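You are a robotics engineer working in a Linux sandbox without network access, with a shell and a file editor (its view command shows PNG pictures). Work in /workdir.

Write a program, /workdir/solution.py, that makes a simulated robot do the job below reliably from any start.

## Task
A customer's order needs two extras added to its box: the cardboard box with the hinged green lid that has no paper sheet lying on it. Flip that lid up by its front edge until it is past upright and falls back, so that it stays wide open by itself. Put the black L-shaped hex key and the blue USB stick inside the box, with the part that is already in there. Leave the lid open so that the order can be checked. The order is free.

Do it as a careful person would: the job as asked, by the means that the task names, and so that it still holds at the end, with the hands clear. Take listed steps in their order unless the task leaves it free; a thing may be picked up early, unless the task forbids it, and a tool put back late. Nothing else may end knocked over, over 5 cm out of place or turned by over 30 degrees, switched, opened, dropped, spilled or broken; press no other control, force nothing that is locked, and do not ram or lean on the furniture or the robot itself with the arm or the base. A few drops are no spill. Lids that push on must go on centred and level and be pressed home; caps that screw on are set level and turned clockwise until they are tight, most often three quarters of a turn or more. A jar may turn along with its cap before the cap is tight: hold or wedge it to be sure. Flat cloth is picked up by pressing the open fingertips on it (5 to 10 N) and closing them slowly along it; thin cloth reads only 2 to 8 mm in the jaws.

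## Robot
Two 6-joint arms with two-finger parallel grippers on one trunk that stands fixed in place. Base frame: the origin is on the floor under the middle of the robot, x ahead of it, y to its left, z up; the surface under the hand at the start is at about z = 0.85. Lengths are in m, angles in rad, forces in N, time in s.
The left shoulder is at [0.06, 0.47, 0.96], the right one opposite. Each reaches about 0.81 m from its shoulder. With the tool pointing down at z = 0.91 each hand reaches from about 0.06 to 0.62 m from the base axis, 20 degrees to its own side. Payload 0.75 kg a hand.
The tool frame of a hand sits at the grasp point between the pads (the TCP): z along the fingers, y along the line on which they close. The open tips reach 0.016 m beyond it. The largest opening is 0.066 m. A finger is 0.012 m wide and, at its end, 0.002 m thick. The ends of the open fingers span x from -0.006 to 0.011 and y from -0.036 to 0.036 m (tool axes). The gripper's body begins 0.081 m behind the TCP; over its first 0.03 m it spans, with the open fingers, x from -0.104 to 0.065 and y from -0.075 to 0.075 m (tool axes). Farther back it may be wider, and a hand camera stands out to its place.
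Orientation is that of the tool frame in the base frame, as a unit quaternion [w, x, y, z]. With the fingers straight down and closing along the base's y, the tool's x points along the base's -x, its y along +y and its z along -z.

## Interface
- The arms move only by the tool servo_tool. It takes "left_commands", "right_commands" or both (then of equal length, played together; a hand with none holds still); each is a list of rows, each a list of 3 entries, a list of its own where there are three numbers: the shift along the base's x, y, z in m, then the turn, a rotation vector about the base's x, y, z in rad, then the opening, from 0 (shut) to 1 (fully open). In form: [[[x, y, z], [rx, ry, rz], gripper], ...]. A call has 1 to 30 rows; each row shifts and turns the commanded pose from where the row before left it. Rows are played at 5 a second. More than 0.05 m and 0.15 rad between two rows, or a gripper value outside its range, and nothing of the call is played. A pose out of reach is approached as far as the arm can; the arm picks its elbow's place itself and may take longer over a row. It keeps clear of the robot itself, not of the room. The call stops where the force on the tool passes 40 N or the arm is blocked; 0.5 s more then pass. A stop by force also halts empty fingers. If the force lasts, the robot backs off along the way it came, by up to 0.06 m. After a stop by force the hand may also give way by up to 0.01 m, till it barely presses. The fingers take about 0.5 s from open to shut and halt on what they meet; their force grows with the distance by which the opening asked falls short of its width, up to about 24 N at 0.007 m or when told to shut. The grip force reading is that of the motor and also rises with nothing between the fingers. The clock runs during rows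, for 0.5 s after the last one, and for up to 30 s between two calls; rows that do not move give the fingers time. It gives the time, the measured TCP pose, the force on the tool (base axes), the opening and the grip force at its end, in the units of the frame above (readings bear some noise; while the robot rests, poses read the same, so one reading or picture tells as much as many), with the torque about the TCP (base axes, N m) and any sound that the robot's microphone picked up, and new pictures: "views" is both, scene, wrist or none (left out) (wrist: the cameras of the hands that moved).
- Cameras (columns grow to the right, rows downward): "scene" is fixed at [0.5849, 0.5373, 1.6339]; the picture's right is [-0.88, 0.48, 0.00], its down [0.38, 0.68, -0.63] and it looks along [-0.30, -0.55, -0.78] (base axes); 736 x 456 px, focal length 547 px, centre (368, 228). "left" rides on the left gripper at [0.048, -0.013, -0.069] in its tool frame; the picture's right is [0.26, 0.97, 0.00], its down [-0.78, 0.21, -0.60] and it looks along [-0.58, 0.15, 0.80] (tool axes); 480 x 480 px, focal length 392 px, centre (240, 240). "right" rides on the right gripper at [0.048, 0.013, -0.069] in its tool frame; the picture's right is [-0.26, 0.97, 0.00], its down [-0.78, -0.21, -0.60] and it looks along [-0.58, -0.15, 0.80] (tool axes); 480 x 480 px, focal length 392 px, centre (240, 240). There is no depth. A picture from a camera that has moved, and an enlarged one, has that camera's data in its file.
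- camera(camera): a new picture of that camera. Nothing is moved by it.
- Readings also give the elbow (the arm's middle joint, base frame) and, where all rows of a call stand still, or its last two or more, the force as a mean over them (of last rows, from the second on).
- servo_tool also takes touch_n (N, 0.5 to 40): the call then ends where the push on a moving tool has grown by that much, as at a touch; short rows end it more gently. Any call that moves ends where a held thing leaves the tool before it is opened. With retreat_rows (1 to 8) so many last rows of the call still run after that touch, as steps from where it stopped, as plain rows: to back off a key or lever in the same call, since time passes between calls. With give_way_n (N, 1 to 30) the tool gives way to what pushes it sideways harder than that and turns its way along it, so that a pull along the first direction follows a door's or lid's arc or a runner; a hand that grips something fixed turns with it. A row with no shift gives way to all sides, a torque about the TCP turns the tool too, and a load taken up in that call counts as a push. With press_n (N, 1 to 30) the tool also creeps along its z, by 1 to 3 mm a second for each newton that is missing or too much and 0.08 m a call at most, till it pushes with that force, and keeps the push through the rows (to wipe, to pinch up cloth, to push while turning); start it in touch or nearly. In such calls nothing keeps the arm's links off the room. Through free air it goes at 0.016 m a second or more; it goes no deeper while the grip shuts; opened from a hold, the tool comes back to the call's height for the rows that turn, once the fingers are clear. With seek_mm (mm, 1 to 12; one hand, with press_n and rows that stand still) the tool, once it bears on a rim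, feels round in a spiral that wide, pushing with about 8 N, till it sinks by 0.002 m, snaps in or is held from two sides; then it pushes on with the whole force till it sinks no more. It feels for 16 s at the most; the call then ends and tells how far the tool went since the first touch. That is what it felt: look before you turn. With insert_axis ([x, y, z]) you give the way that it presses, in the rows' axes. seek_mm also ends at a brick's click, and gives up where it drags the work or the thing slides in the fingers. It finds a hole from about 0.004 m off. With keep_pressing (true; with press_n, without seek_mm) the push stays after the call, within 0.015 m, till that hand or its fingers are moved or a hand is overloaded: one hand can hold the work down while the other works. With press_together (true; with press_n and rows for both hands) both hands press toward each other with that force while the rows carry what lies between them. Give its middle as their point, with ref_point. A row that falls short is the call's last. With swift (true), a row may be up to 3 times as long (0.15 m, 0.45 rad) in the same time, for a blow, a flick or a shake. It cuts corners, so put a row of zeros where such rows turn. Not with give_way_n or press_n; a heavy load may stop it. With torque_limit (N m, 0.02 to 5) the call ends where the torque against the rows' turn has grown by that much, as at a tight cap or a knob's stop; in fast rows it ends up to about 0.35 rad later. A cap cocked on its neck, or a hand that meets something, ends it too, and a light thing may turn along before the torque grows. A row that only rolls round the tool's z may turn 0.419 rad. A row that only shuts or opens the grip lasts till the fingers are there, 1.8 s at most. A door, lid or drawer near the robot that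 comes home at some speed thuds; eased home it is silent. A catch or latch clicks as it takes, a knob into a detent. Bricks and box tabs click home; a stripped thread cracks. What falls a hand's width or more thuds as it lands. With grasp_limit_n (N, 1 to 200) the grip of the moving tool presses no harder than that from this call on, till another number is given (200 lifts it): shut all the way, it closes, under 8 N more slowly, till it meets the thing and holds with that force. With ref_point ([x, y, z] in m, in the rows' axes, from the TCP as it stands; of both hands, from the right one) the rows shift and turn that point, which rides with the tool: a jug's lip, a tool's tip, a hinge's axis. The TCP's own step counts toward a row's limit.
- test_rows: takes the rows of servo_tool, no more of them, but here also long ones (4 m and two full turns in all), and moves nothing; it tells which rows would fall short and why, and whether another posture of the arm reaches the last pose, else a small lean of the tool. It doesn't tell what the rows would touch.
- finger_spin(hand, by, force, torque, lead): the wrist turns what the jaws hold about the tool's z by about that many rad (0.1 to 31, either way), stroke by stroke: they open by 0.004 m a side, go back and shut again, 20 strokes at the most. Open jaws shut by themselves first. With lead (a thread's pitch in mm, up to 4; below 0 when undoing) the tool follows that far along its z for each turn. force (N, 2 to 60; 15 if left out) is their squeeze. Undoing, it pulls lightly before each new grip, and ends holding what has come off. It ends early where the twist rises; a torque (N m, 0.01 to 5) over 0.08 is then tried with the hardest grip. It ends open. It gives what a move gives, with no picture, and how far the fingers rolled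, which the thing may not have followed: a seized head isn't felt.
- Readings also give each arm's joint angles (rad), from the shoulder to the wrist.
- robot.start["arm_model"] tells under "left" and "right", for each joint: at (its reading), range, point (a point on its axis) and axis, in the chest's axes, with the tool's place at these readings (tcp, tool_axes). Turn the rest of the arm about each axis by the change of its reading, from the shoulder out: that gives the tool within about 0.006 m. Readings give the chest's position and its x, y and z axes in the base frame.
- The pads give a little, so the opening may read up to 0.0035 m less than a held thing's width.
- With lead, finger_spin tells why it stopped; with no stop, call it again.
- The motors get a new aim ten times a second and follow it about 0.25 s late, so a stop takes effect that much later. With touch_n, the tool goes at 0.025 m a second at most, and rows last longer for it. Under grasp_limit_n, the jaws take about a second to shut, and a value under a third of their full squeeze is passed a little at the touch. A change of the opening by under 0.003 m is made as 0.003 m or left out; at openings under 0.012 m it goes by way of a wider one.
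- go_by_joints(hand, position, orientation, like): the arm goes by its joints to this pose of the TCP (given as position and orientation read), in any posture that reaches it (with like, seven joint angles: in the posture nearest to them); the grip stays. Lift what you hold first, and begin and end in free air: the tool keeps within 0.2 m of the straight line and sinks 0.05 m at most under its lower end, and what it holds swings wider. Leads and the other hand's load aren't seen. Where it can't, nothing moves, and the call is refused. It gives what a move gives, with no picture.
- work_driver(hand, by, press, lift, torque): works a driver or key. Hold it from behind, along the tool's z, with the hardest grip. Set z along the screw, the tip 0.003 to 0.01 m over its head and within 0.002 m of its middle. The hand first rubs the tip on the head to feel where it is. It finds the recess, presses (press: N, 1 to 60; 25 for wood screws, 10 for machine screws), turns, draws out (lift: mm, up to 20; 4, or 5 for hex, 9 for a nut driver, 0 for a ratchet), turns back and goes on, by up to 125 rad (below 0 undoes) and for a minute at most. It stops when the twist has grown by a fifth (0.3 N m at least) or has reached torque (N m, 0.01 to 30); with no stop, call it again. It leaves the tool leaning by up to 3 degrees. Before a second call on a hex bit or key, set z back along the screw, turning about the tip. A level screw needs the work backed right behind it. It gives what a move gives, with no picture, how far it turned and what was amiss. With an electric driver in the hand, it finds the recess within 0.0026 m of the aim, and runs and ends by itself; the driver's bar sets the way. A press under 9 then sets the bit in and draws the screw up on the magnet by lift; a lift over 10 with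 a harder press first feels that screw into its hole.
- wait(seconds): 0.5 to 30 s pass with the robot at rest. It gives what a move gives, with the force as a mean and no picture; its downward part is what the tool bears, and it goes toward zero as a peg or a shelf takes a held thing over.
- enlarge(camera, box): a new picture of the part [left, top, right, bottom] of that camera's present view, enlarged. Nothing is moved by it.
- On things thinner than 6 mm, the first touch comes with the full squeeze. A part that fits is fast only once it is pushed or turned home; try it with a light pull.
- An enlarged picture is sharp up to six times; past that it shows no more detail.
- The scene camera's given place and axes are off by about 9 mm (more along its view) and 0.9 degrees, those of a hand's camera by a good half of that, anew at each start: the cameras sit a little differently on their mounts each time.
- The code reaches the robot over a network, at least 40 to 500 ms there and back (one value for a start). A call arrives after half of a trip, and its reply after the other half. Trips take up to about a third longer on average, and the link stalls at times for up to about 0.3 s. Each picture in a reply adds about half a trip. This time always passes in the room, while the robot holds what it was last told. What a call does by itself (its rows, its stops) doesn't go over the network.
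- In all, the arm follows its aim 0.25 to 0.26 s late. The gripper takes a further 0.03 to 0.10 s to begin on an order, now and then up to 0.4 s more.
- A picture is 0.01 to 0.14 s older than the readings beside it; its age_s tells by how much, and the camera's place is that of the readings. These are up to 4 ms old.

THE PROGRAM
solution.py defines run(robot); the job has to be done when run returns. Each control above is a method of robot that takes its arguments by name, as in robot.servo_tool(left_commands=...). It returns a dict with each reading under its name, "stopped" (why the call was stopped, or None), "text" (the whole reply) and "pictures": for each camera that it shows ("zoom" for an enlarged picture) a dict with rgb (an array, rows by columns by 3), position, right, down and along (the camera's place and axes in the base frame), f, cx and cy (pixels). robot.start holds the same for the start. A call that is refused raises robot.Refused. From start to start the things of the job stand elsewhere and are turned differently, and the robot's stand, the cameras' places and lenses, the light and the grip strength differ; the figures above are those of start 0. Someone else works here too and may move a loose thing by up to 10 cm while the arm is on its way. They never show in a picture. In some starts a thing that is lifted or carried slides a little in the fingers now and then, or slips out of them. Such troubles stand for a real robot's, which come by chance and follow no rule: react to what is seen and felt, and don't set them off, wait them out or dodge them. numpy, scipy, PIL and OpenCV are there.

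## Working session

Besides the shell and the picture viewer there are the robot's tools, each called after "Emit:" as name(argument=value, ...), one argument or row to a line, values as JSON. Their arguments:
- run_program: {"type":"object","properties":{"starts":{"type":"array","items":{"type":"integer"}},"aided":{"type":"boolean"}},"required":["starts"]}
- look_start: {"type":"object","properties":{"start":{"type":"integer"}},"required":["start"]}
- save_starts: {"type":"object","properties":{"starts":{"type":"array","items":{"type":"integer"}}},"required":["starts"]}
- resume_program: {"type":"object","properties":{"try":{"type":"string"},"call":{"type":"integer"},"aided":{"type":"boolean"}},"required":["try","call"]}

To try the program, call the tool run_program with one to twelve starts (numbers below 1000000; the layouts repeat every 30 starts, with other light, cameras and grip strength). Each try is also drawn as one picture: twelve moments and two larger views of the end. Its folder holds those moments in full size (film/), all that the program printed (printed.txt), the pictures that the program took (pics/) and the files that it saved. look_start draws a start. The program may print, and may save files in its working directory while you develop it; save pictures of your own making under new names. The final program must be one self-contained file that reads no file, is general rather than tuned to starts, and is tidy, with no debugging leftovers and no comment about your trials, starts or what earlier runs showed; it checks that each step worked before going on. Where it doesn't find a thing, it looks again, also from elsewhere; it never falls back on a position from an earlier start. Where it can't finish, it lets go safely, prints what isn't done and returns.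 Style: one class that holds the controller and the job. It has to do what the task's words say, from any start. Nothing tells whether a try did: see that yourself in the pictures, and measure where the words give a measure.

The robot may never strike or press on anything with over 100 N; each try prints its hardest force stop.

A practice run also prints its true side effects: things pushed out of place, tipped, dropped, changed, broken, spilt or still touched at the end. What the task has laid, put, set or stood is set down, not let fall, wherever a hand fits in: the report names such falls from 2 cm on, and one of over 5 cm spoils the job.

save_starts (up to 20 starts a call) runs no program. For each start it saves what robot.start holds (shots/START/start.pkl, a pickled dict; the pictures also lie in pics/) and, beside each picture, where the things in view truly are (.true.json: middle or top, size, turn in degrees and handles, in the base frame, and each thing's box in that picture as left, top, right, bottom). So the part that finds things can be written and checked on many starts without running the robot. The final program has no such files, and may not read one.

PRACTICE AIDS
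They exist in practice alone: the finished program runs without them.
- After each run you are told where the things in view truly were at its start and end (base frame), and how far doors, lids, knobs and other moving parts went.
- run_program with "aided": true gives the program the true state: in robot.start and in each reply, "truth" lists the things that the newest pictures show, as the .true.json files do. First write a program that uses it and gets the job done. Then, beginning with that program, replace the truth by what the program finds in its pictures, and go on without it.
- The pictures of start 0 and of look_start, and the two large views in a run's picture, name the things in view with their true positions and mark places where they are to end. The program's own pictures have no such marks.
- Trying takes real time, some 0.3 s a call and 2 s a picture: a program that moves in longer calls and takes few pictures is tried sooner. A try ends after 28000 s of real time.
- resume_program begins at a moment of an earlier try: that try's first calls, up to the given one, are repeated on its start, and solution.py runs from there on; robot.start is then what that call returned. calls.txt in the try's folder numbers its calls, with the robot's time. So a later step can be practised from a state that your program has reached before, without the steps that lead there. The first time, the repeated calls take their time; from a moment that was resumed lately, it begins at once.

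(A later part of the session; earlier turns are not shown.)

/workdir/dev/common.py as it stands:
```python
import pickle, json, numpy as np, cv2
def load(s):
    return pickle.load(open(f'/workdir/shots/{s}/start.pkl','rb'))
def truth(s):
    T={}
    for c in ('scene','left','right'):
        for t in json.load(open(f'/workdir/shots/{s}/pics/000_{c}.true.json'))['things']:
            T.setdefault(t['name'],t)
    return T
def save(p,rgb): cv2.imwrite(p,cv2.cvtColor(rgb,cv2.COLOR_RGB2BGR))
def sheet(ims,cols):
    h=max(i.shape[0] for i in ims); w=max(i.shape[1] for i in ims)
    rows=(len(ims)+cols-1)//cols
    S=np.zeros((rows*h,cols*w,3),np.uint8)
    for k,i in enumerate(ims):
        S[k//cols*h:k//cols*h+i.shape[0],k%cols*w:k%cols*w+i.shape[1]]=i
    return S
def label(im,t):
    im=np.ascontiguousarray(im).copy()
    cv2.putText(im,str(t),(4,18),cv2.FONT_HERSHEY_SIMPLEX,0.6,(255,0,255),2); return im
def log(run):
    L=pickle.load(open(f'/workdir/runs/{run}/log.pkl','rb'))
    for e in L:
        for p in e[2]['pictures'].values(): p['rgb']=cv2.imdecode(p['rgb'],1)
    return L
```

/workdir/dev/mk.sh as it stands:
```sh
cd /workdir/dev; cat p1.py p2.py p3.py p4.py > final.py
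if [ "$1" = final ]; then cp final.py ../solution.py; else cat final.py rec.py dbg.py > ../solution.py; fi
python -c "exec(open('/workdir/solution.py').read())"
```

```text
truly, at the start (base frame, m): large stock box lid middle [0.306, 0.05, 0.91], turned to -0.0 degrees (shut 0.0, open 165.0); hex key middle [0.371, 0.258, 0.852], turned 169.0 degrees; usb stick middle [0.311, -0.13, 0.854], turned -112.0 degrees; large stock box middle [0.31, 0.05, 0.88], turned -90.0 degrees; rubber stamp middle [0.48, -0.09, 0.889], turned -82.0 degrees; pen middle [0.54, 0.22, 0.855], turned -10.0 degrees; ink pad middle [0.54, -0.19, 0.858], turned -94.0 degrees; demo flyer middle [0.335, 0.47, 0.85], its own corners [[0.251, 0.373, 0.85], [0.398, 0.358, 0.85], [0.42, 0.567, 0.85], [0.272, 0.582, 0.85]], 100% lying open; kitchen scale middle [0.56, 0.08, 0.859], turned -87.0 degrees; grey laptop right key middle [0.575, 0.373, 0.873], slid to -0.0 (shut 0.0, open 0.002); grey laptop down key middle [0.575, 0.391, 0.873], slid to -0.0 (shut 0.0, open 0.002); grey laptop end key middle [0.593, 0.373, 0.873], slid to -0.0 (shut 0.0, open 0.002); grey laptop up key middle [0.574, 0.409, 0.873], slid to -0.0 (shut 0.0, open 0.002); grey laptop pgdn key middle [0.61, 0.373, 0.873], slid to -0.0 (shut 0.0, open 0.002); grey laptop left key middle [0.574, 0.426, 0.873], slid to -0.0 (shut 0.0, open 0.002); grey laptop shift key middle [0.592, 0.407, 0.873], slid to -0.0 (shut 0.0, open 0.002)
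truly, at the end (base frame, m): large stock box lid middle [0.432, 0.048, 0.93], turned to 163.3 degrees (shut 0.0, open 165.0); hex key middle [0.333, 0.028, 0.89], turned 89.0 degrees; large stock box top [0.32, 0.049, 0.852], turned -90.0 degrees; usb stick middle [0.294, 0.033, 0.892], turned -90.0 degrees; demo flyer middle [0.335, 0.47, 0.85], its own corners [[0.251, 0.373, 0.85], [0.398, 0.358, 0.85], [0.42, 0.567, 0.85], [0.272, 0.582, 0.85]], 100% lying open; index card middle [0.48, -0.37, 0.851], turned -85.0 degrees; rubber stamp middle [0.48, -0.09, 0.889], turned -82.0 degrees; ink pad middle [0.54, -0.19, 0.858], turned -94.0 degrees; water bottle middle [0.49, -0.51, 0.956], turned -70.0 degrees; grey laptop right key middle [0.575, 0.373, 0.873], slid to -0.0 (shut 0.0, open 0.002); large guide block middle [0.32, 0.049, 0.87], turned -89.0 degrees; large stock box middle [0.32, 0.049, 0.88], turned -90.0 degrees; pen middle [0.54, 0.22, 0.855], turned -10.0 degrees; grey laptop end key middle [0.593, 0.373, 0.873], slid to -0.0 (shut 0.0, open 0.002); grey laptop shift key middle [0.592, 0.407, 0.873], slid to -0.0 (shut 0.0, open 0.002); grey laptop space key middle [0.573, 0.522, 0.873], slid to -0.0 (shut 0.0, open 0.002)
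truly, parts that move: large stock box lid turns from 0 (shut) to 165 (open) degrees: -0 at the start, -0 to 163.3 on the way, 163.3 at the end; grey laptop right key slides from 0 (shut) to 2 (open) mm: -0 at the start, -0 to -0 on the way, -0 at the end; grey laptop down key slides from 0 (shut) to 2 (open) mm: -0 at the start, -0 to -0 on the way, -0 at the end; grey laptop end key slides from 0 (shut) to 2 (open) mm: -0 at the start, -0 to -0 on the way, -0 at the end; grey laptop up key slides from 0 (shut) to 2 (open) mm: -0 at the start, -0 to -0 on the way, -0 at the end; grey laptop pgdn key slides from 0 (shut) to 2 (open) mm: -0 at the start, -0 to -0 on the way, -0 at the end; grey laptop left key slides from 0 (shut) to 2 (open) mm: -0 at the start, -0 to -0 on the way, -0 at the end; grey laptop shift key slides from 0 (shut) to 2 (open) mm: -0 at the start, -0 to -0 on the way, -0 at the end

start 108: the program ran to its end; ended at 129 s after 89 calls; force stops 0; side effects: none; picture: runs/020_start108/film.png
truly, at the start (base frame, m): large stock box lid middle [0.306, 0.05, 0.91], turned to -0.0 degrees (shut 0.0, open 165.0); hex key middle [0.283, 0.289, 0.852], turned 18.0 degrees; usb stick middle [0.293, -0.12, 0.854], turned -137.0 degrees; large stock box middle [0.31, 0.05, 0.88], turned -90.0 degrees; rubber stamp middle [0.48, -0.09, 0.889], turned -82.0 degrees; pen middle [0.54, 0.22, 0.855], turned -10.0 degrees; kitchen scale middle [0.56, 0.08, 0.859], turned -87.0 degrees; ink pad middle [0.54, -0.19, 0.858], turned -94.0 degrees; demo flyer middle [0.335, 0.47, 0.85], its own corners [[0.25, 0.373, 0.85], [0.398, 0.358, 0.85], [0.42, 0.567, 0.85], [0.272, 0.582, 0.85]], 100% lying open; grey laptop right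 key middle [0.575, 0.373, 0.873], slid to -0.0 (shut 0.0, open 0.002); grey laptop down key middle [0.575, 0.391, 0.873], slid to -0.0 (shut 0.0, open 0.002); grey laptop end key middle [0.592, 0.373, 0.873], slid to -0.0 (shut 0.0, open 0.002); grey laptop up key middle [0.574, 0.409, 0.873], slid to -0.0 (shut 0.0, open 0.002); grey laptop pgdn key middle [0.61, 0.373, 0.873], slid to -0.0 (shut 0.0, open 0.002); index card middle [0.48, -0.37, 0.851], turned -85.0 degrees; grey laptop shift key middle [0.592, 0.407, 0.873], slid to -0.0 (shut 0.0, open 0.002)
truly, at the end (base frame, m): large stock box lid middle [0.438, 0.041, 0.929], turned to 165.0 degrees (shut 0.0, open 165.0); hex key middle [0.329, 0.038, 0.89], turned 85.0 degrees; usb stick middle [0.297, 0.037, 0.892], turned -97.0 degrees; demo flyer middle [0.335, 0.47, 0.85], its own corners [[0.25, 0.373, 0.85], [0.398, 0.358, 0.85], [0.42, 0.567, 0.85], [0.272, 0.582, 0.85]], 100% lying open; index card middle [0.48, -0.37, 0.851], turned -85.0 degrees; rubber stamp middle [0.48, -0.09, 0.889], turned -82.0 degrees; ink pad middle [0.54, -0.19, 0.858], turned -94.0 degrees; water bottle middle [0.49, -0.51, 0.956], turned -70.0 degrees; grey laptop right key middle [0.575, 0.373, 0.873], slid to -0.0 (shut 0.0, open 0.002); grey laptop down key middle [0.575, 0.391, 0.873], slid to -0.0 (shut 0.0, open 0.002); grey laptop up key middle [0.574, 0.409, 0.873], slid to -0.0 (shut 0.0, open 0.002); grey laptop left key middle [0.574, 0.427, 0.873], slid to -0.0 (shut 0.0, open 0.002); large stock box middle [0.326, 0.049, 0.88], turned -94.0 degrees; large guide block middle [0.325, 0.05, 0.87], turned -92.0 degrees; grey laptop ctrl key middle [0.574, 0.444, 0.873], slid to -0.0 (shut 0.0, open 0.002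); pen middle [0.54, 0.22, 0.855], turned -10.0 degrees
truly, parts that move: large stock box lid turns from 0 (shut) to 165 (open) degrees: -0 at the start, -0 to 165 on the way, 165 at the end; grey laptop right key slides from 0 (shut) to 2 (open) mm: -0 at the start, -0 to -0 on the way, -0 at the end; grey laptop down key slides from 0 (shut) to 2 (open) mm: -0 at the start, -0 to -0 on the way, -0 at the end; grey laptop end key slides from 0 (shut) to 2 (open) mm: -0 at the start, -0 to -0 on the way, -0 at the end; grey laptop up key slides from 0 (shut) to 2 (open) mm: -0 at the start, -0 to -0 on the way, -0 at the end; grey laptop pgdn key slides from 0 (shut) to 2 (open) mm: -0 at the start, -0 to -0 on the way, -0 at the end; grey laptop shift key slides from 0 (shut) to 2 (open) mm: -0 at the start, -0 to -0 on the way, -0 at the end; grey laptop left key slides from 0 (shut) to 2 (open) mm: -0 at the start, -0 to -0 on the way, -0 at the end

start 109: the program ran to its end; ended at 152 s after 109 calls; force stops 0; side effects: none; picture: runs/020_start109/film.png
truly, at the start (base frame, m): large stock box lid middle [0.356, 0.05, 0.91], turned to -0.0 degrees (shut 0.0, open 165.0); hex key middle [0.316, 0.196, 0.852], turned -88.0 degrees; usb stick middle [0.433, -0.224, 0.854], turned 73.0 degrees; large stock box middle [0.36, 0.05, 0.88], turned -90.0 degrees; rubber stamp middle [0.53, -0.09, 0.889], turned -82.0 degrees; kitchen scale tare button middle [0.527, 0.021, 0.869], slid to -0.0 (shut 0.0, open 0.002); pen middle [0.59, 0.22, 0.855], turned -10.0 degrees; kitchen scale middle [0.61, 0.08, 0.859], turned -87.0 degrees; ink pad middle [0.59, -0.19, 0.858], turned -94.0 degrees; demo flyer middle [0.385, 0.47,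 0.85], its own corners [[0.3, 0.373, 0.85], [0.448, 0.358, 0.85], [0.47, 0.567, 0.85], [0.322, 0.582, 0.85]], 100% lying open; grey laptop right key middle [0.625, 0.373, 0.873], slid to -0.0 (shut 0.0, open 0.002)
truly, at the end (base frame, m): large stock box lid middle [0.483, 0.051, 0.928], turned to 165.0 degrees (shut 0.0, open 165.0); hex key middle [0.391, 0.06, 0.89], turned -86.0 degrees; large stock box top [0.37, 0.049, 0.852], turned -89.0 degrees; usb stick middle [0.355, 0.051, 0.892], turned 94.0 degrees; demo flyer middle [0.385, 0.47, 0.85], its own corners [[0.3, 0.373, 0.85], [0.448, 0.358, 0.85], [0.47, 0.567, 0.85], [0.322, 0.582, 0.85]], 100% lying open; index card middle [0.53, -0.37, 0.851], turned -85.0 degrees; rubber stamp middle [0.53, -0.09, 0.889], turned -82.0 degrees; ink pad middle [0.59, -0.19, 0.858], turned -94.0 degrees; water bottle middle [0.54, -0.51, 0.956], turned -70.0 degrees; grey laptop right key middle [0.625, 0.373, 0.873], slid to -0.0 (shut 0.0, open 0.002); grey laptop down key middle [0.625, 0.391, 0.873], slid to -0.0 (shut 0.0, open 0.002); grey laptop up key middle [0.624, 0.409, 0.873], slid to -0.0 (shut 0.0, open 0.002); grey laptop left key middle [0.624, 0.427, 0.873], slid to -0.0 (shut 0.0, open 0.002); large guide block middle [0.37, 0.049, 0.87], turned -87.0 degrees; large stock box middle [0.37, 0.049, 0.88], turned -89.0 degrees; pen middle [0.59, 0.22, 0.855], turned -10.0 degrees
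truly, parts that move: large stock box lid turns from 0 (shut) to 165 (open) degrees: -0 at the start, -0 to 165 on the way, 165 at the end; kitchen scale tare button slides from 0 (shut) to 2 (open) mm: -0 at the start, -0 to -0 on the way, -0 at the end; grey laptop right key slides from 0 (shut) to 2 (open) mm: -0 at the start, -0 to -0 on the way, -0 at the end; grey laptop up key slides from 0 (shut) to 2 (open) mm: -0 at the start, -0 to -0 on the way, -0 at the end; grey laptop down key slides from 0 (shut) to 2 (open) mm: -0 at the start, -0 to -0 on the way, -0 at the end; grey laptop left key slides from 0 (shut) to 2 (open) mm: -0 at the start, -0 to -0 on the way, -0 at the end; grey laptop ctrl key slides from 0 (shut) to 2 (open) mm: -0 at the start, -0 to -0 on the way, -0 at the end; grey laptop alt key slides from 0 (shut) to 2 (open) mm: -0 at the start, -0 to -0 on the way, -0 at the end

start 110: the program ran to its end; ended at 139 s after 104 calls; force stops 0; side effects: none; picture: runs/020_start110/film.png
truly, at the start (base frame, m): large stock box lid middle [0.306, 0.05, 0.91], turned to -0.0 degrees (shut 0.0, open 165.0); hex key middle [0.372, 0.199, 0.852], turned -20.0 degrees; usb stick middle [0.279, -0.099, 0.854], turned 102.0 degrees; large stock box middle [0.31, 0.05, 0.88], turned -90.0 degrees; rubber stamp middle [0.48, -0.09, 0.889], turned -82.0 degrees; kitchen scale tare button middle [0.477, 0.02, 0.869], slid to -0.0 (shut 0.0, open 0.002); pen middle [0.54, 0.22, 0.855], turned -10.0 degrees; ink pad middle [0.54, -0.19, 0.858], turned -94.0 degrees; kitchen scale middle [0.56, 0.08, 0.859], turned -87.0 degrees; demo flyer middle [0.335, 0.47, 0.85], its own corners [[0.251, 0.373, 0.85], [0.398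, 0.358, 0.85], [0.42, 0.567, 0.85], [0.272, 0.582, 0.85]], 100% lying open; grey laptop right key middle [0.575, 0.373, 0.873], slid to -0.0 (shut 0.0, open 0.002); grey laptop down key middle [0.575, 0.391, 0.873], slid to -0.0 (shut 0.0, open 0.002); grey laptop end key middle [0.593, 0.373, 0.873], slid to -0.0 (shut 0.0, open 0.002); index card middle [0.48, -0.37, 0.851], turned -85.0 degrees; grey laptop pgdn key middle [0.61, 0.373, 0.873], slid to -0.0 (shut 0.0, open 0.002); grey laptop shift key middle [0.592, 0.407, 0.873], slid to -0.0 (shut 0.0, open 0.002)
truly, at the end (base frame, m): large stock box lid middle [0.433, 0.046, 0.929], turned to 164.2 degrees (shut 0.0, open 165.0); hex key middle [0.337, 0.055, 0.889], turned -91.0 degrees; large stock box top [0.321, 0.05, 0.852], turned -92.0 degrees; usb stick middle [0.301, 0.047, 0.892], turned 87.0 degrees; demo flyer middle [0.335, 0.47, 0.85], its own corners [[0.251, 0.373, 0.85], [0.398, 0.358, 0.85], [0.42, 0.567, 0.85], [0.272, 0.582, 0.85]], 100% lying open; index card middle [0.48, -0.37, 0.851], turned -85.0 degrees; rubber stamp middle [0.48, -0.09, 0.889], turned -82.0 degrees; ink pad middle [0.54, -0.19, 0.858], turned -94.0 degrees; water bottle middle [0.49, -0.51, 0.956], turned -70.0 degrees; grey laptop right key middle [0.575, 0.373, 0.873], slid to -0.0 (shut 0.0, open 0.002); grey laptop down key middle [0.575, 0.391, 0.873], slid to -0.0 (shut 0.0, open 0.002); pen middle [0.54, 0.22, 0.855], turned -10.0 degrees; large guide block middle [0.32, 0.051, 0.87], turned -90.0 degrees; large stock box middle [0.321, 0.05, 0.88], turned -92.0 degrees; grey laptop end key middle [0.593, 0.373, 0.873], slid to -0.0 (shut 0.0, open 0.002); grey laptop shift key middle [0.592, 0.407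, 0.873], slid to -0.0 (shut 0.0, open 0.002)
truly, parts that move: large stock box lid turns from 0 (shut) to 165 (open) degrees: -0 at the start, -0 to 164.2 on the way, 164.2 at the end; kitchen scale tare button slides from 0 (shut) to 2 (open) mm: -0 at the start, -0 to -0 on the way, -0 at the end; grey laptop right key slides from 0 (shut) to 2 (open) mm: -0 at the start, -0 to -0 on the way, -0 at the end; grey laptop down key slides from 0 (shut) to 2 (open) mm: -0 at the start, -0 to -0 on the way, -0 at the end; grey laptop end key slides from 0 (shut) to 2 (open) mm: -0 at the start, -0 to -0 on the way, -0 at the end; grey laptop pgdn key slides from 0 (shut) to 2 (open) mm: -0 at the start, -0 to -0 on the way, -0 at the end; grey laptop shift key slides from 0 (shut) to 2 (open) mm: -0 at the start, -0 to -0 on the way, -0 at the end; grey laptop space key slides from 0 (shut) to 2 (open) mm: -0 at the start, -0 to -0 on the way, -0 at the end

start 111: the program ran to its end; ended at 140 s after 88 calls; force stops 0; side effects: none; picture: runs/020_start111/film.png
truly, at the start (base frame, m): large stock box lid middle [0.356, 0.0, 0.91], turned to -0.0 degrees (shut 0.0, open 165.0); hex key middle [0.434, 0.23, 0.852], turned 157.0 degrees; usb stick middle [0.382, -0.323, 0.854], turned -30.0 degrees; large stock box middle [0.36, 0.0, 0.88], turned -90.0 degrees; rubber stamp middle [0.53, -0.14, 0.889], turned -82.0 degrees; kitchen scale tare button middle [0.527, -0.03, 0.869], slid to -0.0 (shut 0.0, open 0.002); pen middle [0.59, 0.17, 0.855], turned -10.0 degrees; kitchen scale middle [0.61, 0.03, 0.859], turned -87.0 degrees; ink pad middle [0.59, -0.24, 0.858], turned -94.0 degrees; demo flyer middle [0.385, 0.42, 0.85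], its own corners [[0.3, 0.323, 0.85], [0.448, 0.308, 0.85], [0.47, 0.517, 0.85], [0.322, 0.532, 0.85]], 100% lying open
truly, at the end (base frame, m): large stock box lid middle [0.479, -0.001, 0.929], turned to 165.0 degrees (shut 0.0, open 165.0); hex key middle [0.376, 0.016, 0.89], turned -91.0 degrees; large stock box top [0.367, -0.001, 0.852], turned -90.0 degrees; usb stick middle [0.341, -0.017, 0.892], turned -89.0 degrees; demo flyer middle [0.385, 0.42, 0.85], its own corners [[0.3, 0.323, 0.85], [0.448, 0.308, 0.85], [0.47, 0.517, 0.85], [0.322, 0.532, 0.85]], 100% lying open; index card middle [0.53, -0.42, 0.851], turned -85.0 degrees; rubber stamp middle [0.53, -0.14, 0.889], turned -82.0 degrees; ink pad middle [0.59, -0.24, 0.858], turned -94.0 degrees; water bottle middle [0.54, -0.56, 0.956], turned -70.0 degrees; grey laptop right key middle [0.625, 0.323, 0.873], slid to -0.0 (shut 0.0, open 0.002); grey laptop down key middle [0.625, 0.341, 0.873], slid to -0.0 (shut 0.0, open 0.002); grey laptop up key middle [0.624, 0.359, 0.873], slid to -0.0 (shut 0.0, open 0.002); grey laptop left key middle [0.624, 0.376, 0.873], slid to -0.0 (shut 0.0, open 0.002); large guide block middle [0.366, -0.001, 0.87], turned -88.0 degrees; large stock box middle [0.367, -0.001, 0.88], turned -90.0 degrees; pen middle [0.59, 0.17, 0.855], turned -10.0 degrees
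truly, parts that move: large stock box lid turns from 0 (shut) to 165 (open) degrees: -0 at the start, -0 to 165 on the way, 165 at the end; kitchen scale tare button slides from 0 (shut) to 2 (open) mm: -0 at the start, -0 to -0 on the way, -0 at the end; grey laptop alt key slides from 0 (shut) to 2 (open) mm: -0 at the start, -0 to -0 on the way, -0 at the end; grey laptop ctrl key slides from 0 (shut) to 2 (open) mm: -0 at the start, -0 to -0 on the way, -0 at the end; grey laptop left key slides from 0 (shut) to 2 (open) mm: -0 at the start, -0 to -0 on the way, -0 at the end; grey laptop up key slides from 0 (shut) to 2 (open) mm: -0 at the start, -0 to -0 on the way, -0 at the end; grey laptop space key slides from 0 (shut) to 2 (open) mm: -0 at the start, -0 to -0 on the way, -0 at the end; grey laptop down key slides from 0 (shut) to 2 (open) mm: -0 at the start, -0 to -0 on the way, -0 at the end
```

```bash
cd /workdir; cat runs/020_start*/printed.txt; ls runs/020_start106; ls runs/020_start106/pics | wc -l; head -3 runs/020_start106/calls.txt | cut -c1-300; cut -c1-110 runs/020_start106/calls.txt | awk '{printf "%s | ", $0} END{print ""}' | cut -c1-9000
```

```text
calls.txt
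film
film.png
pics
printed.txt
solution.py
152
1 0.2 s camera
2 0.6 s camera
3 2.3 s servo_tool
1 0.2 s camera | 2 0.6 s camera | 3 2.3 s servo_tool | 4 4.8 s servo_tool | 5 4.9 s camera | 6 7.5 s servo_tool | 7 7.7 s camera | 8 10.3 s servo_tool | 9 10.4 s camera | 10 11.7 s servo_tool | 11 11.8 s camera | 12 13.2 s servo_tool | 13 19.9 s servo_tool | 14 21.9 s servo_tool | 15 22.8 s servo_tool | 16 23.8 s servo_tool | 17 24.8 s servo_tool | 18 30.3 s servo_tool | 19 31.6 s servo_tool | 20 34.6 s servo_tool | 21 35.5 s servo_tool | 22 39.1 s servo_tool | 23 39.2 s camera | 24 41.5 s servo_tool | 25 41.7 s camera | 26 44.0 s servo_tool | 27 44.2 s camera | 28 44.9 s camera | 29 47.2 s servo_tool | 30 47.4 s camera | 31 49.3 s servo_tool | 32 49.5 s camera | 33 51.9 s servo_tool | 34 52.0 s camera | 35 54.6 s servo_tool | 36 54.7 s camera | 37 59.0 s servo_tool | 38 59.2 s camera | 39 60.7 s servo_tool | 40 60.9 s camera | 41 62.5 s servo_tool | 42 64.2 s servo_tool | 43 64.3 s camera | 44 66.5 s servo_tool | 45 68.0 s servo_tool | 46 69.2 s servo_tool | 47 70.3 s servo_tool | 48 74.2 s servo_tool | 49 74.3 s camera | 50 74.9 s camera | 51 79.0 s servo_tool | 52 79.1 s camera | 53 80.9 s servo_tool | 54 81.0 s camera | 55 84.8 s servo_tool | 56 85.0 s camera | 57 87.5 s servo_tool | 58 87.7 s camera | 59 92.2 s servo_tool | 60 92.4 s camera | 61 93.9 s servo_tool | 62 94.0 s camera | 63 95.9 s servo_tool | 64 97.6 s servo_tool | 65 97.8 s camera | 66 99.8 s servo_tool | 67 101.2 s servo_tool | 68 102.5 s servo_tool | 69 103.5 s servo_tool | 70 107.4 s servo_tool | 71 107.5 s camera | 72 108.1 s camera | 73 112.3 s servo_tool | 74 112.4 s camera | 75 114.0 s servo_tool | 76 114.1 s camera | 77 117.9 s servo_tool | 78 118.1 s camera | 79 120.5 s servo_tool | 80 120.6 s camera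 | 81 124.9 s servo_tool | 82 125.1 s camera | 83 129.0 s servo_tool | 84 129.2 s camera | 85 133.6 s servo_tool | 86 135.1 s servo_tool | 87 135.9 s servo_tool | 88 136.0 s camera | 89 137.6 s servo_tool | 90 137.7 s camera | 91 139.5 s servo_tool | 92 140.9 s servo_tool | 93 142.4 s servo_tool | 94 143.7 s servo_tool | 95 147.5 s servo_tool | 96 147.7 s camera | 97 148.1 s camera | 98 152.1 s servo_tool | 99 152.2 s camera | 100 155.9 s servo_tool | 101 156.1 s camera | 102 158.2 s servo_tool | 103 158.3 s camera | 104 160.8 s servo_tool | 105 162.4 s servo_tool | 106 163.6 s servo_tool | 107 164.8 s servo_tool | 108 166.3 s servo_tool | 109 167.7 s servo_tool | 110 169.5 s servo_tool | 111 169.7 s camera | 112 170.2 s camera | 113 172.6 s servo_tool | 114 172.8 s camera | 115 174.9 s servo_tool | 116 175.0 s camera | 117 177.7 s servo_tool | 118 177.8 s camera | 119 180.5 s servo_tool | 120 180.6 s camera | 121 182.6 s servo_tool | 122 182.8 s camera | 123 186.7 s servo_tool | 124 186.8 s camera | 125 188.2 s servo_tool | 126 189.8 s servo_tool | 127 190.7 s servo_tool | 128 190.8 s camera | 129 192.9 s servo_tool | 130 194.4 s servo_tool | 131 195.7 s servo_tool | 132 196.8 s servo_tool | 133 200.6 s servo_tool | 134 200.8 s camera | 135 201.2 s camera | 136 205.2 s servo_tool | 137 205.3 s camera | 138 206.7 s servo_tool | 139 206.9 s camera | 140 210.8 s servo_tool | 141 210.9 s camera | 142 213.3 s servo_tool | 143 213.5 s camera | 144 215.6 s servo_tool | 145 215.7 s camera | 146 218.1 s servo_tool | 147 218.2 s camera | 148 220.0 s servo_tool | 149 220.1 s camera | 150 221.6 s servo_tool | 151 223.1 s servo_tool | 152 223.2 s camera | 153 226.9 s servo_tool | 154 228.2 s servo_tool | 155 233.7 s servo_tool | 156 234.9 s servo_tool | 157 235.8 s servo_tool | 158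 239.4 s servo_tool | 159 239.6 s camera | 160 240.1 s camera | 161 242.4 s servo_tool | 162 242.5 s camera | 163 244.4 s servo_tool | 164 246.0 s servo_tool | 165 246.2 s camera | 166 247.4 s servo_tool | 167 248.4 s servo_tool | 168 250.2 s servo_tool | 169 252.1 s servo_tool | 170 253.7 s servo_tool | 171 254.9 s servo_tool | 172 256.6 s servo_tool | 173 258.0 s servo_tool | 174 259.9 s servo_tool | 175 260.0 s camera | 176 261.3 s servo_tool | 177 262.8 s servo_tool | 178 264.6 s servo_tool | 179 266.5 s servo_tool | 180 268.6 s servo_tool | 181 270.0 s servo_tool | 182 271.1 s servo_tool | 183 272.2 s servo_tool | 184 273.4 s servo_tool | 185 273.6 s camera | 186 275.8 s servo_tool | 187 276.0 s camera | 188 278.2 s servo_tool | 189 278.3 s camera | 190 278.8 s camera | 191 283.0 s servo_tool | 192 283.2 s camera | 193 284.5 s servo_tool | 194 286.1 s servo_tool | 195 287.0 s servo_tool | 196 287.1 s camera | 197 288.3 s servo_tool | 198 289.4 s servo_tool | 199 291.2 s servo_tool | 200 292.9 s servo_tool | 201 294.1 s servo_tool | 202 297.5 s servo_tool | 203 298.9 s servo_tool | 204 299.8 s servo_tool | 205 301.6 s servo_tool | 206 301.8 s camera | 207 303.0 s servo_tool | 208 303.9 s servo_tool | 209 305.3 s servo_tool | 210 307.2 s servo_tool | 211 309.0 s servo_tool | 212 310.9 s servo_tool | 213 312.1 s servo_tool | 214 313.5 s servo_tool | 215 314.6 s servo_tool | 216 315.8 s servo_tool | 217 321.9 s servo_tool | 218 322.1 s camera | 219 324.3 s servo_tool | 
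```

View /workdir/runs/020_start106/film.png

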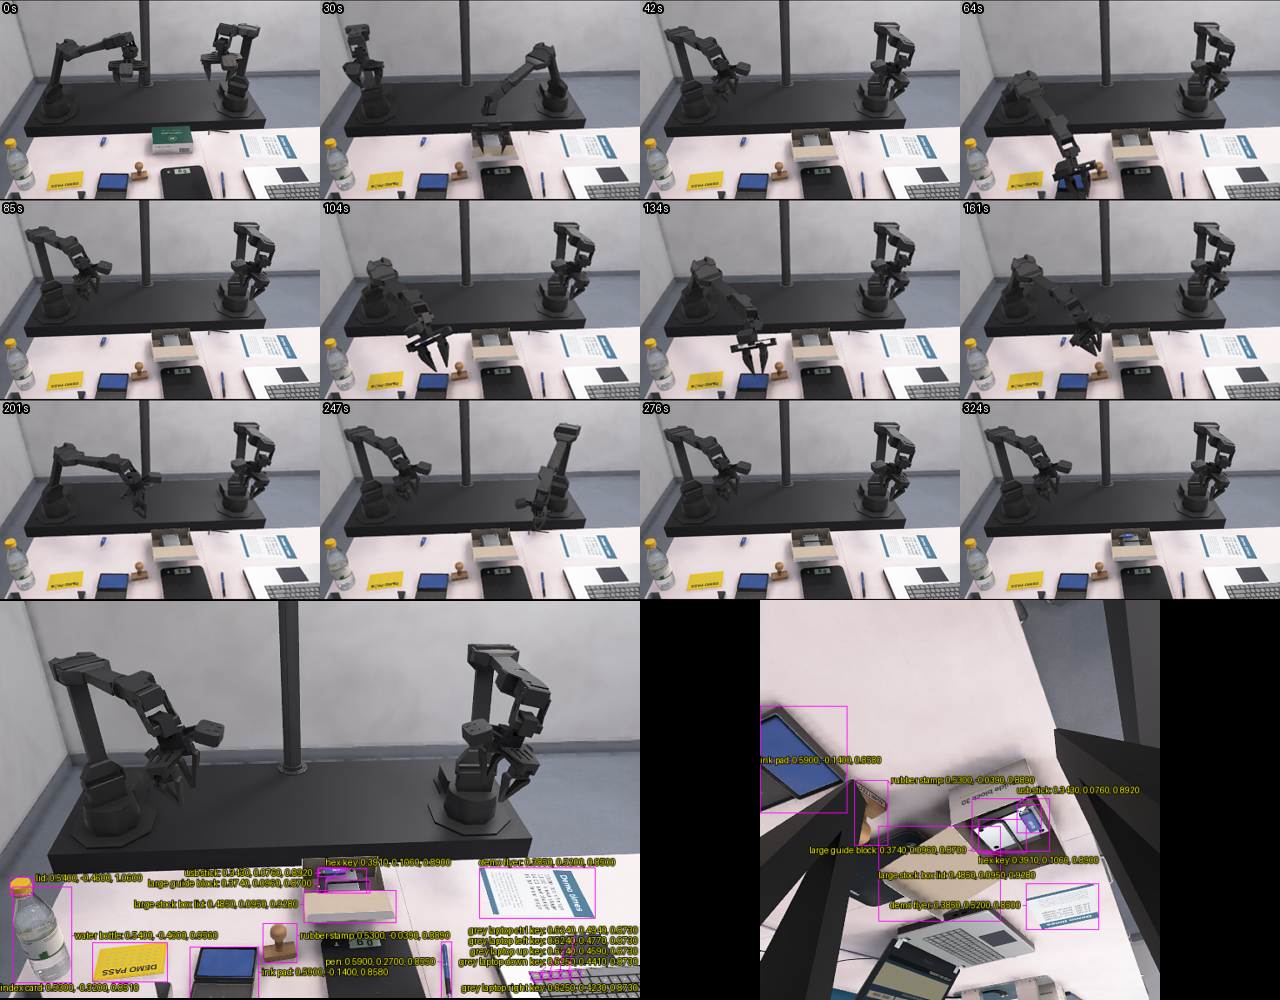

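```bash
cd /workdir; ls runs/020_start106/pics | grep png | tr '\n' ' '; cat runs/020_start106/pics/*_scene.json | head -30 | tr -d ' \n' | cut -c1-600
```

```text
000_left.png 000_right.png 000_scene.png 001_left.png 002_right.png 005_scene.png 007_left.png 010_left.png 012_left.png 027_left.png 030_scene.png 032_right.png 033_left.png 036_right.png 038_right.png 040_scene.png 042_right.png 045_right.png 047_right.png 051_right.png 058_right.png 060_left.png 062_right.png 065_right.png 067_scene.png 069_right.png 072_right.png 074_right.png 078_right.png 085_right.png 086_left.png 089_right.png 091_right.png 093_scene.png 095_right.png 098_right.png 100_right.png 105_right.png 107_right.png 114_right.png 115_left.png 118_right.png 120_right.png 122_right.png 132_right.png 133_left.png 135_right.png 137_right.png 139_scene.png 141_right.png 143_right.png 145_right.png 150_right.png 157_right.png 158_left.png 160_right.png 162_right.png 164_scene.png 166_right.png 168_right.png 170_left.png 172_left.png 176_left.png 184_left.png 185_right.png 187_left.png 190_left.png 201_right.png 212_left.png 215_scene.png 217_right.png 218_left.png 220_right.png 224_right.png 235_left.png 248_right.png {"position":[1.2346,-0.0136,1.6746],"right":[0.0647,0.9979,0.0],"down":[0.5556,-0.036,-0.8307],"along":[-0.8289,0.0538,-0.5568],"f":626.4,"cx":368.0,"cy":228.0,"age_s":0.047}{"position":[1.2346,-0.0136,1.6746],"right":[0.0647,0.9979,0.0],"down":[0.5556,-0.036,-0.8307],"along":[-0.8289,0.0538,-0.5568],"f":626.4,"cx":368.0,"cy":228.0,"age_s":0.055}{"position":[1.2346,-0.0136,1.6746],"right":[0.0647,0.9979,0.0],"down":[0.5556,-0.036,-0.8307],"along":[-0.8289,0.0538,-0.5568],"f":626.4,"cx":368.0,"cy":228.0,"age_s":0.048}{"position":[1.2346,-0.0136,1.6746],"right":[0.0647,0.9979,0.0],"down":[0.5556
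```

```bash
cd /workdir; cp solution.py /tmp/clean.py; bash dev/mk.sh; echo ok
```

```text
ok
```

Emit:
run_program(
  starts=[106],
  aided=true,
)

```text
start 106: the program ran to its end; ended at 166 s after 112 calls; force stops 0; side effects: none; picture: runs/021_start106/film.png
truly, at the start (base frame, m): large stock box lid middle [0.356, 0.1, 0.91], turned to -0.0 degrees (shut 0.0, open 165.0); hex key middle [0.294, 0.326, 0.852], turned -104.0 degrees; usb stick middle [0.325, -0.202, 0.854], turned -8.0 degrees; large stock box middle [0.36, 0.1, 0.88], turned -90.0 degrees; rubber stamp middle [0.53, -0.04, 0.889], turned -82.0 degrees; kitchen scale tare button middle [0.527, 0.071, 0.869], slid to -0.0 (shut 0.0, open 0.002); demo flyer middle [0.385, 0.52, 0.85], its own corners [[0.3, 0.423, 0.85], [0.448, 0.408, 0.85], [0.47, 0.617, 0.85], [0.322, 0.632, 0.85]], 100% lying open; ink pad middle [0.59, -0.14, 0.858], turned -94.0 degrees; pen middle [0.59, 0.27, 0.855], turned -10.0 degrees; index card middle [0.53, -0.32, 0.851], turned -85.0 degrees; grey laptop right key middle [0.625, 0.423, 0.873], slid to -0.0 (shut 0.0, open 0.002); kitchen scale middle [0.61, 0.13, 0.859], turned -87.0 degrees; grey laptop down key middle [0.625, 0.441, 0.873], slid to -0.0 (shut 0.0, open 0.002)
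truly, at the end (base frame, m): large stock box lid middle [0.481, 0.098, 0.928], turned to 165.0 degrees (shut 0.0, open 165.0); hex key middle [0.382, 0.106, 0.89], turned -89.0 degrees; usb stick middle [0.34, 0.08, 0.892], turned -92.0 degrees; demo flyer middle [0.385, 0.52, 0.85], its own corners [[0.3, 0.423, 0.85], [0.448, 0.408, 0.85], [0.47, 0.617, 0.85], [0.322, 0.632, 0.85]], 100% lying open; lid middle [0.54, -0.46, 1.06], turned -70.0 degrees; index card middle [0.53, -0.32, 0.851], turned -85.0 degrees; rubber stamp middle [0.53, -0.04, 0.889], turned -82.0 degrees; ink pad middle [0.59, -0.14, 0.858], turned -94.0 degrees; water bottle middle [0.54, -0.46, 0.956], turned -70.0 degrees; large guide block middle [0.369, 0.096, 0.87], turned -87.0 degrees; large stock box middle [0.368, 0.096, 0.88], turned -89.0 degrees; grey laptop right key middle [0.625, 0.423, 0.873], slid to -0.0 (shut 0.0, open 0.002); grey laptop down key middle [0.625, 0.441, 0.873], slid to -0.0 (shut 0.0, open 0.002); grey laptop up key middle [0.624, 0.459, 0.873], slid to -0.0 (shut 0.0, open 0.002); pen middle [0.59, 0.27, 0.855], turned -10.0 degrees; grey laptop left key middle [0.624, 0.477, 0.873], slid to -0.0 (shut 0.0, open 0.002)
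truly, parts that move: large stock box lid turns from 0 (shut) to 165 (open) degrees: -0 at the start, -0 to 165 on the way, 165 at the end; kitchen scale tare button slides from 0 (shut) to 2 (open) mm: -0 at the start, -0 to -0 on the way, -0 at the end; grey laptop right key slides from 0 (shut) to 2 (open) mm: -0 at the start, -0 to -0 on the way, -0 at the end; grey laptop down key slides from 0 (shut) to 2 (open) mm: -0 at the start, -0 to -0 on the way, -0 at the end; grey laptop up key slides from 0 (shut) to 2 (open) mm: -0 at the start, -0 to -0 on the way, -0 at the end; grey laptop left key slides from 0 (shut) to 2 (open) mm: -0 at the start, -0 to -0 on the way, -0 at the end; grey laptop ctrl key slides from 0 (shut) to 2 (open) mm: -0 at the start, -0 to -0 on the way, -0 at the end; grey laptop end key slides from 0 (shut) to 2 (open) mm: -0 at the start, -0 to -0 on the way, -0 at the end
```

```bash
cd /workdir; cp /tmp/clean.py solution.py; sed -n 1,200p runs/021_start106/dbg.txt | grep -E "likely_places|spot |between|^.*! " | cut -c1-260 | sed -n 5,30p
cd dev; python - <<'E'
import cv2,numpy as np
from common import *
P='/workdir/runs/020_start106/pics/'
ims=[]
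for n in ('030_scene','036_right','038_right','045_right','047_right','051_right','122_right','145_right','170_left'):
    im=cv2.imread(P+n+'.png')[...,::-1]
    if 'scene' in n: im=cv2.resize(im[180:420,330:570],(400,400),interpolation=cv2.INTER_CUBIC)
    else: im=cv2.resize(im,(400,400),interpolation=cv2.INTER_AREA)
    ims.append(label(im,n))
save('/workdir/v/a.png',sheet(ims,3))
E
```

```text
[27 44s] spot (view, open box, <[368.9  92.8 844.6] yaw 1 tilt [1.  1.6] s 0.90 h 0>) -> <[366.  103.  843.6] yaw 4 tilt [0.5 1.5] s 0.94 h 0>  
[28 44s] spot (view, open box, <[366.  103.  843.6] yaw 4 tilt [0.5 1.5] s 0.94 h 0>, 0.150) -> <[372.3  89.6 841.3] yaw 1 tilt [0.  1.6] s 0.89 h 0>  
[30 46s] spot (view, hex key, <[ 510.  -159.2  850. ] yaw 260 tilt [0. 0.] s 0.81 h ->) -> None  
[32 48s] spot (view, hex key, <[ 510.  -159.2  850. ] yaw 260 tilt [0. 0.] s 0.81 h ->) -> None  
[34 51s] likely_places (view, hex key) -> (<[ 510. -159.  850.] yaw 260 tilt [0. 0.] s 0.81 h ->)  
[36 53s] spot (view, hex key, <[ 510. -159.  850.] yaw 260 tilt [0. 0.] s 0.81 h ->) -> None  
[38 56s] spot (view, hex key, <[ 510. -159.  850.] yaw 260 tilt [0. 0.] s 0.81 h ->) -> None  
[40 58s] likely_places (view, hex key) -> (<[282. 331. 850.] yaw 256 tilt [1.  1.6] s 0.67 h ->)  
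[42 60s] spot (view, hex key, <[282. 331. 850.] yaw 256 tilt [1.  1.6] s 0.67 h ->) -> <[276.2 322.  847.6] yaw 255 tilt [0.9 2.1] s 0.92 h 0>  
[45 64s] spot (view, open box, <[366.  103.  843.6] yaw 4 tilt [0.5 1.5] s 0.94 h 0>) -> <[369.6  92.  843.9] yaw 0 tilt [1.1 1.6] s 0.90 h 0>  
[52 80s] spot (view, open box, <[369.6  92.  843.9] yaw 0 tilt [1.1 1.6] s 0.90 h 0>) -> <[369.4  92.5 843.9] yaw 1 tilt [1.1 1.6] s 0.90 h 0>  
[53 80s] spot (view, open box, <[369.4  92.5 843.9] yaw 1 tilt [1.1 1.6] s 0.90 h 0>, 0.150) -> <[358.5 110.5 840.6] yaw 4 tilt [0.6 2. ] s 0.95 h 0>  
[55 83s] spot (view, hex key, <[276.2 322.  847.6] yaw 255 tilt [0.9 2.1] s 0.92 h 0>) -> <[276.1 322.4 847.2] yaw 255 tilt [1.2 2.1] s 0.92 h 0>  
[58 86s] between_fingers (view, hex key, <[276.1 322.4 847.2] yaw 255 tilt [1.2 2.1] s 0.92 h 0>) -> <[276.5 321.7 851.8] yaw 255 tilt [1.6 3.4] s 0.76 h 2>  
[68 100s] spot (view, open box, <[369.4  92.5 843.9] yaw 1 tilt [1.1 1.6] s 0.90 h 0>, 0.150) -> <[358.9 110.  841.6] yaw 3 tilt [0.7 1.9] s 0.79 h 0>  
[79 114s] spot (view, open box, <[369.4  92.5 843.9] yaw 1 tilt [1.1 1.6] s 0.90 h 0>) -> <[369.1  92.7 843.7] yaw 0 tilt [1.2 1.7] s 0.90 h 0>  
[81 117s] likely_places (view, USB stick) -> (<[ 321.  -202.8  850. ] yaw 0 tilt [0. 0.] s 0.73 h ->)  
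[83 119s] spot (view, open box, <[369.1  92.7 843.7] yaw 0 tilt [1.2 1.7] s 0.90 h 0>) -> <[364.8 102.8 842.9] yaw 4 tilt [0.3 2. ] s 0.95 h 0>  
[84 119s] spot (view, open box, <[364.8 102.8 842.9] yaw 4 tilt [0.3 2. ] s 0.95 h 0>, 0.150) -> <[372.7  88.8 841.5] yaw 1 tilt [-0.1  1.6] s 0.89 h 0>  
[86 124s] spot (view, USB stick, <[ 321.  -202.8  850. ] yaw 0 tilt [0. 0.] s 0.73 h ->) -> <[ 317.4 -197.7  842.3] yaw 175 tilt [0.4 2.2] s 0.80 h 0>  
[89 128s] between_fingers (view, USB stick, <[ 317.4 -197.7  842.3] yaw 175 tilt [0.4 2.2] s 0.80 h 0>) -> <[ 316.6 -201.1  847.2] yaw 175 tilt [0.  3.4] s 0.71 h 0>  
[100 144s] spot (view, open box, <[364.8 102.8 842.9] yaw 4 tilt [0.3 2. ] s 0.95 h 0>, 0.150) -> <[373.6  90.  840.8] yaw 1 tilt [0.2 1.3] s 0.85 h 0>  
```

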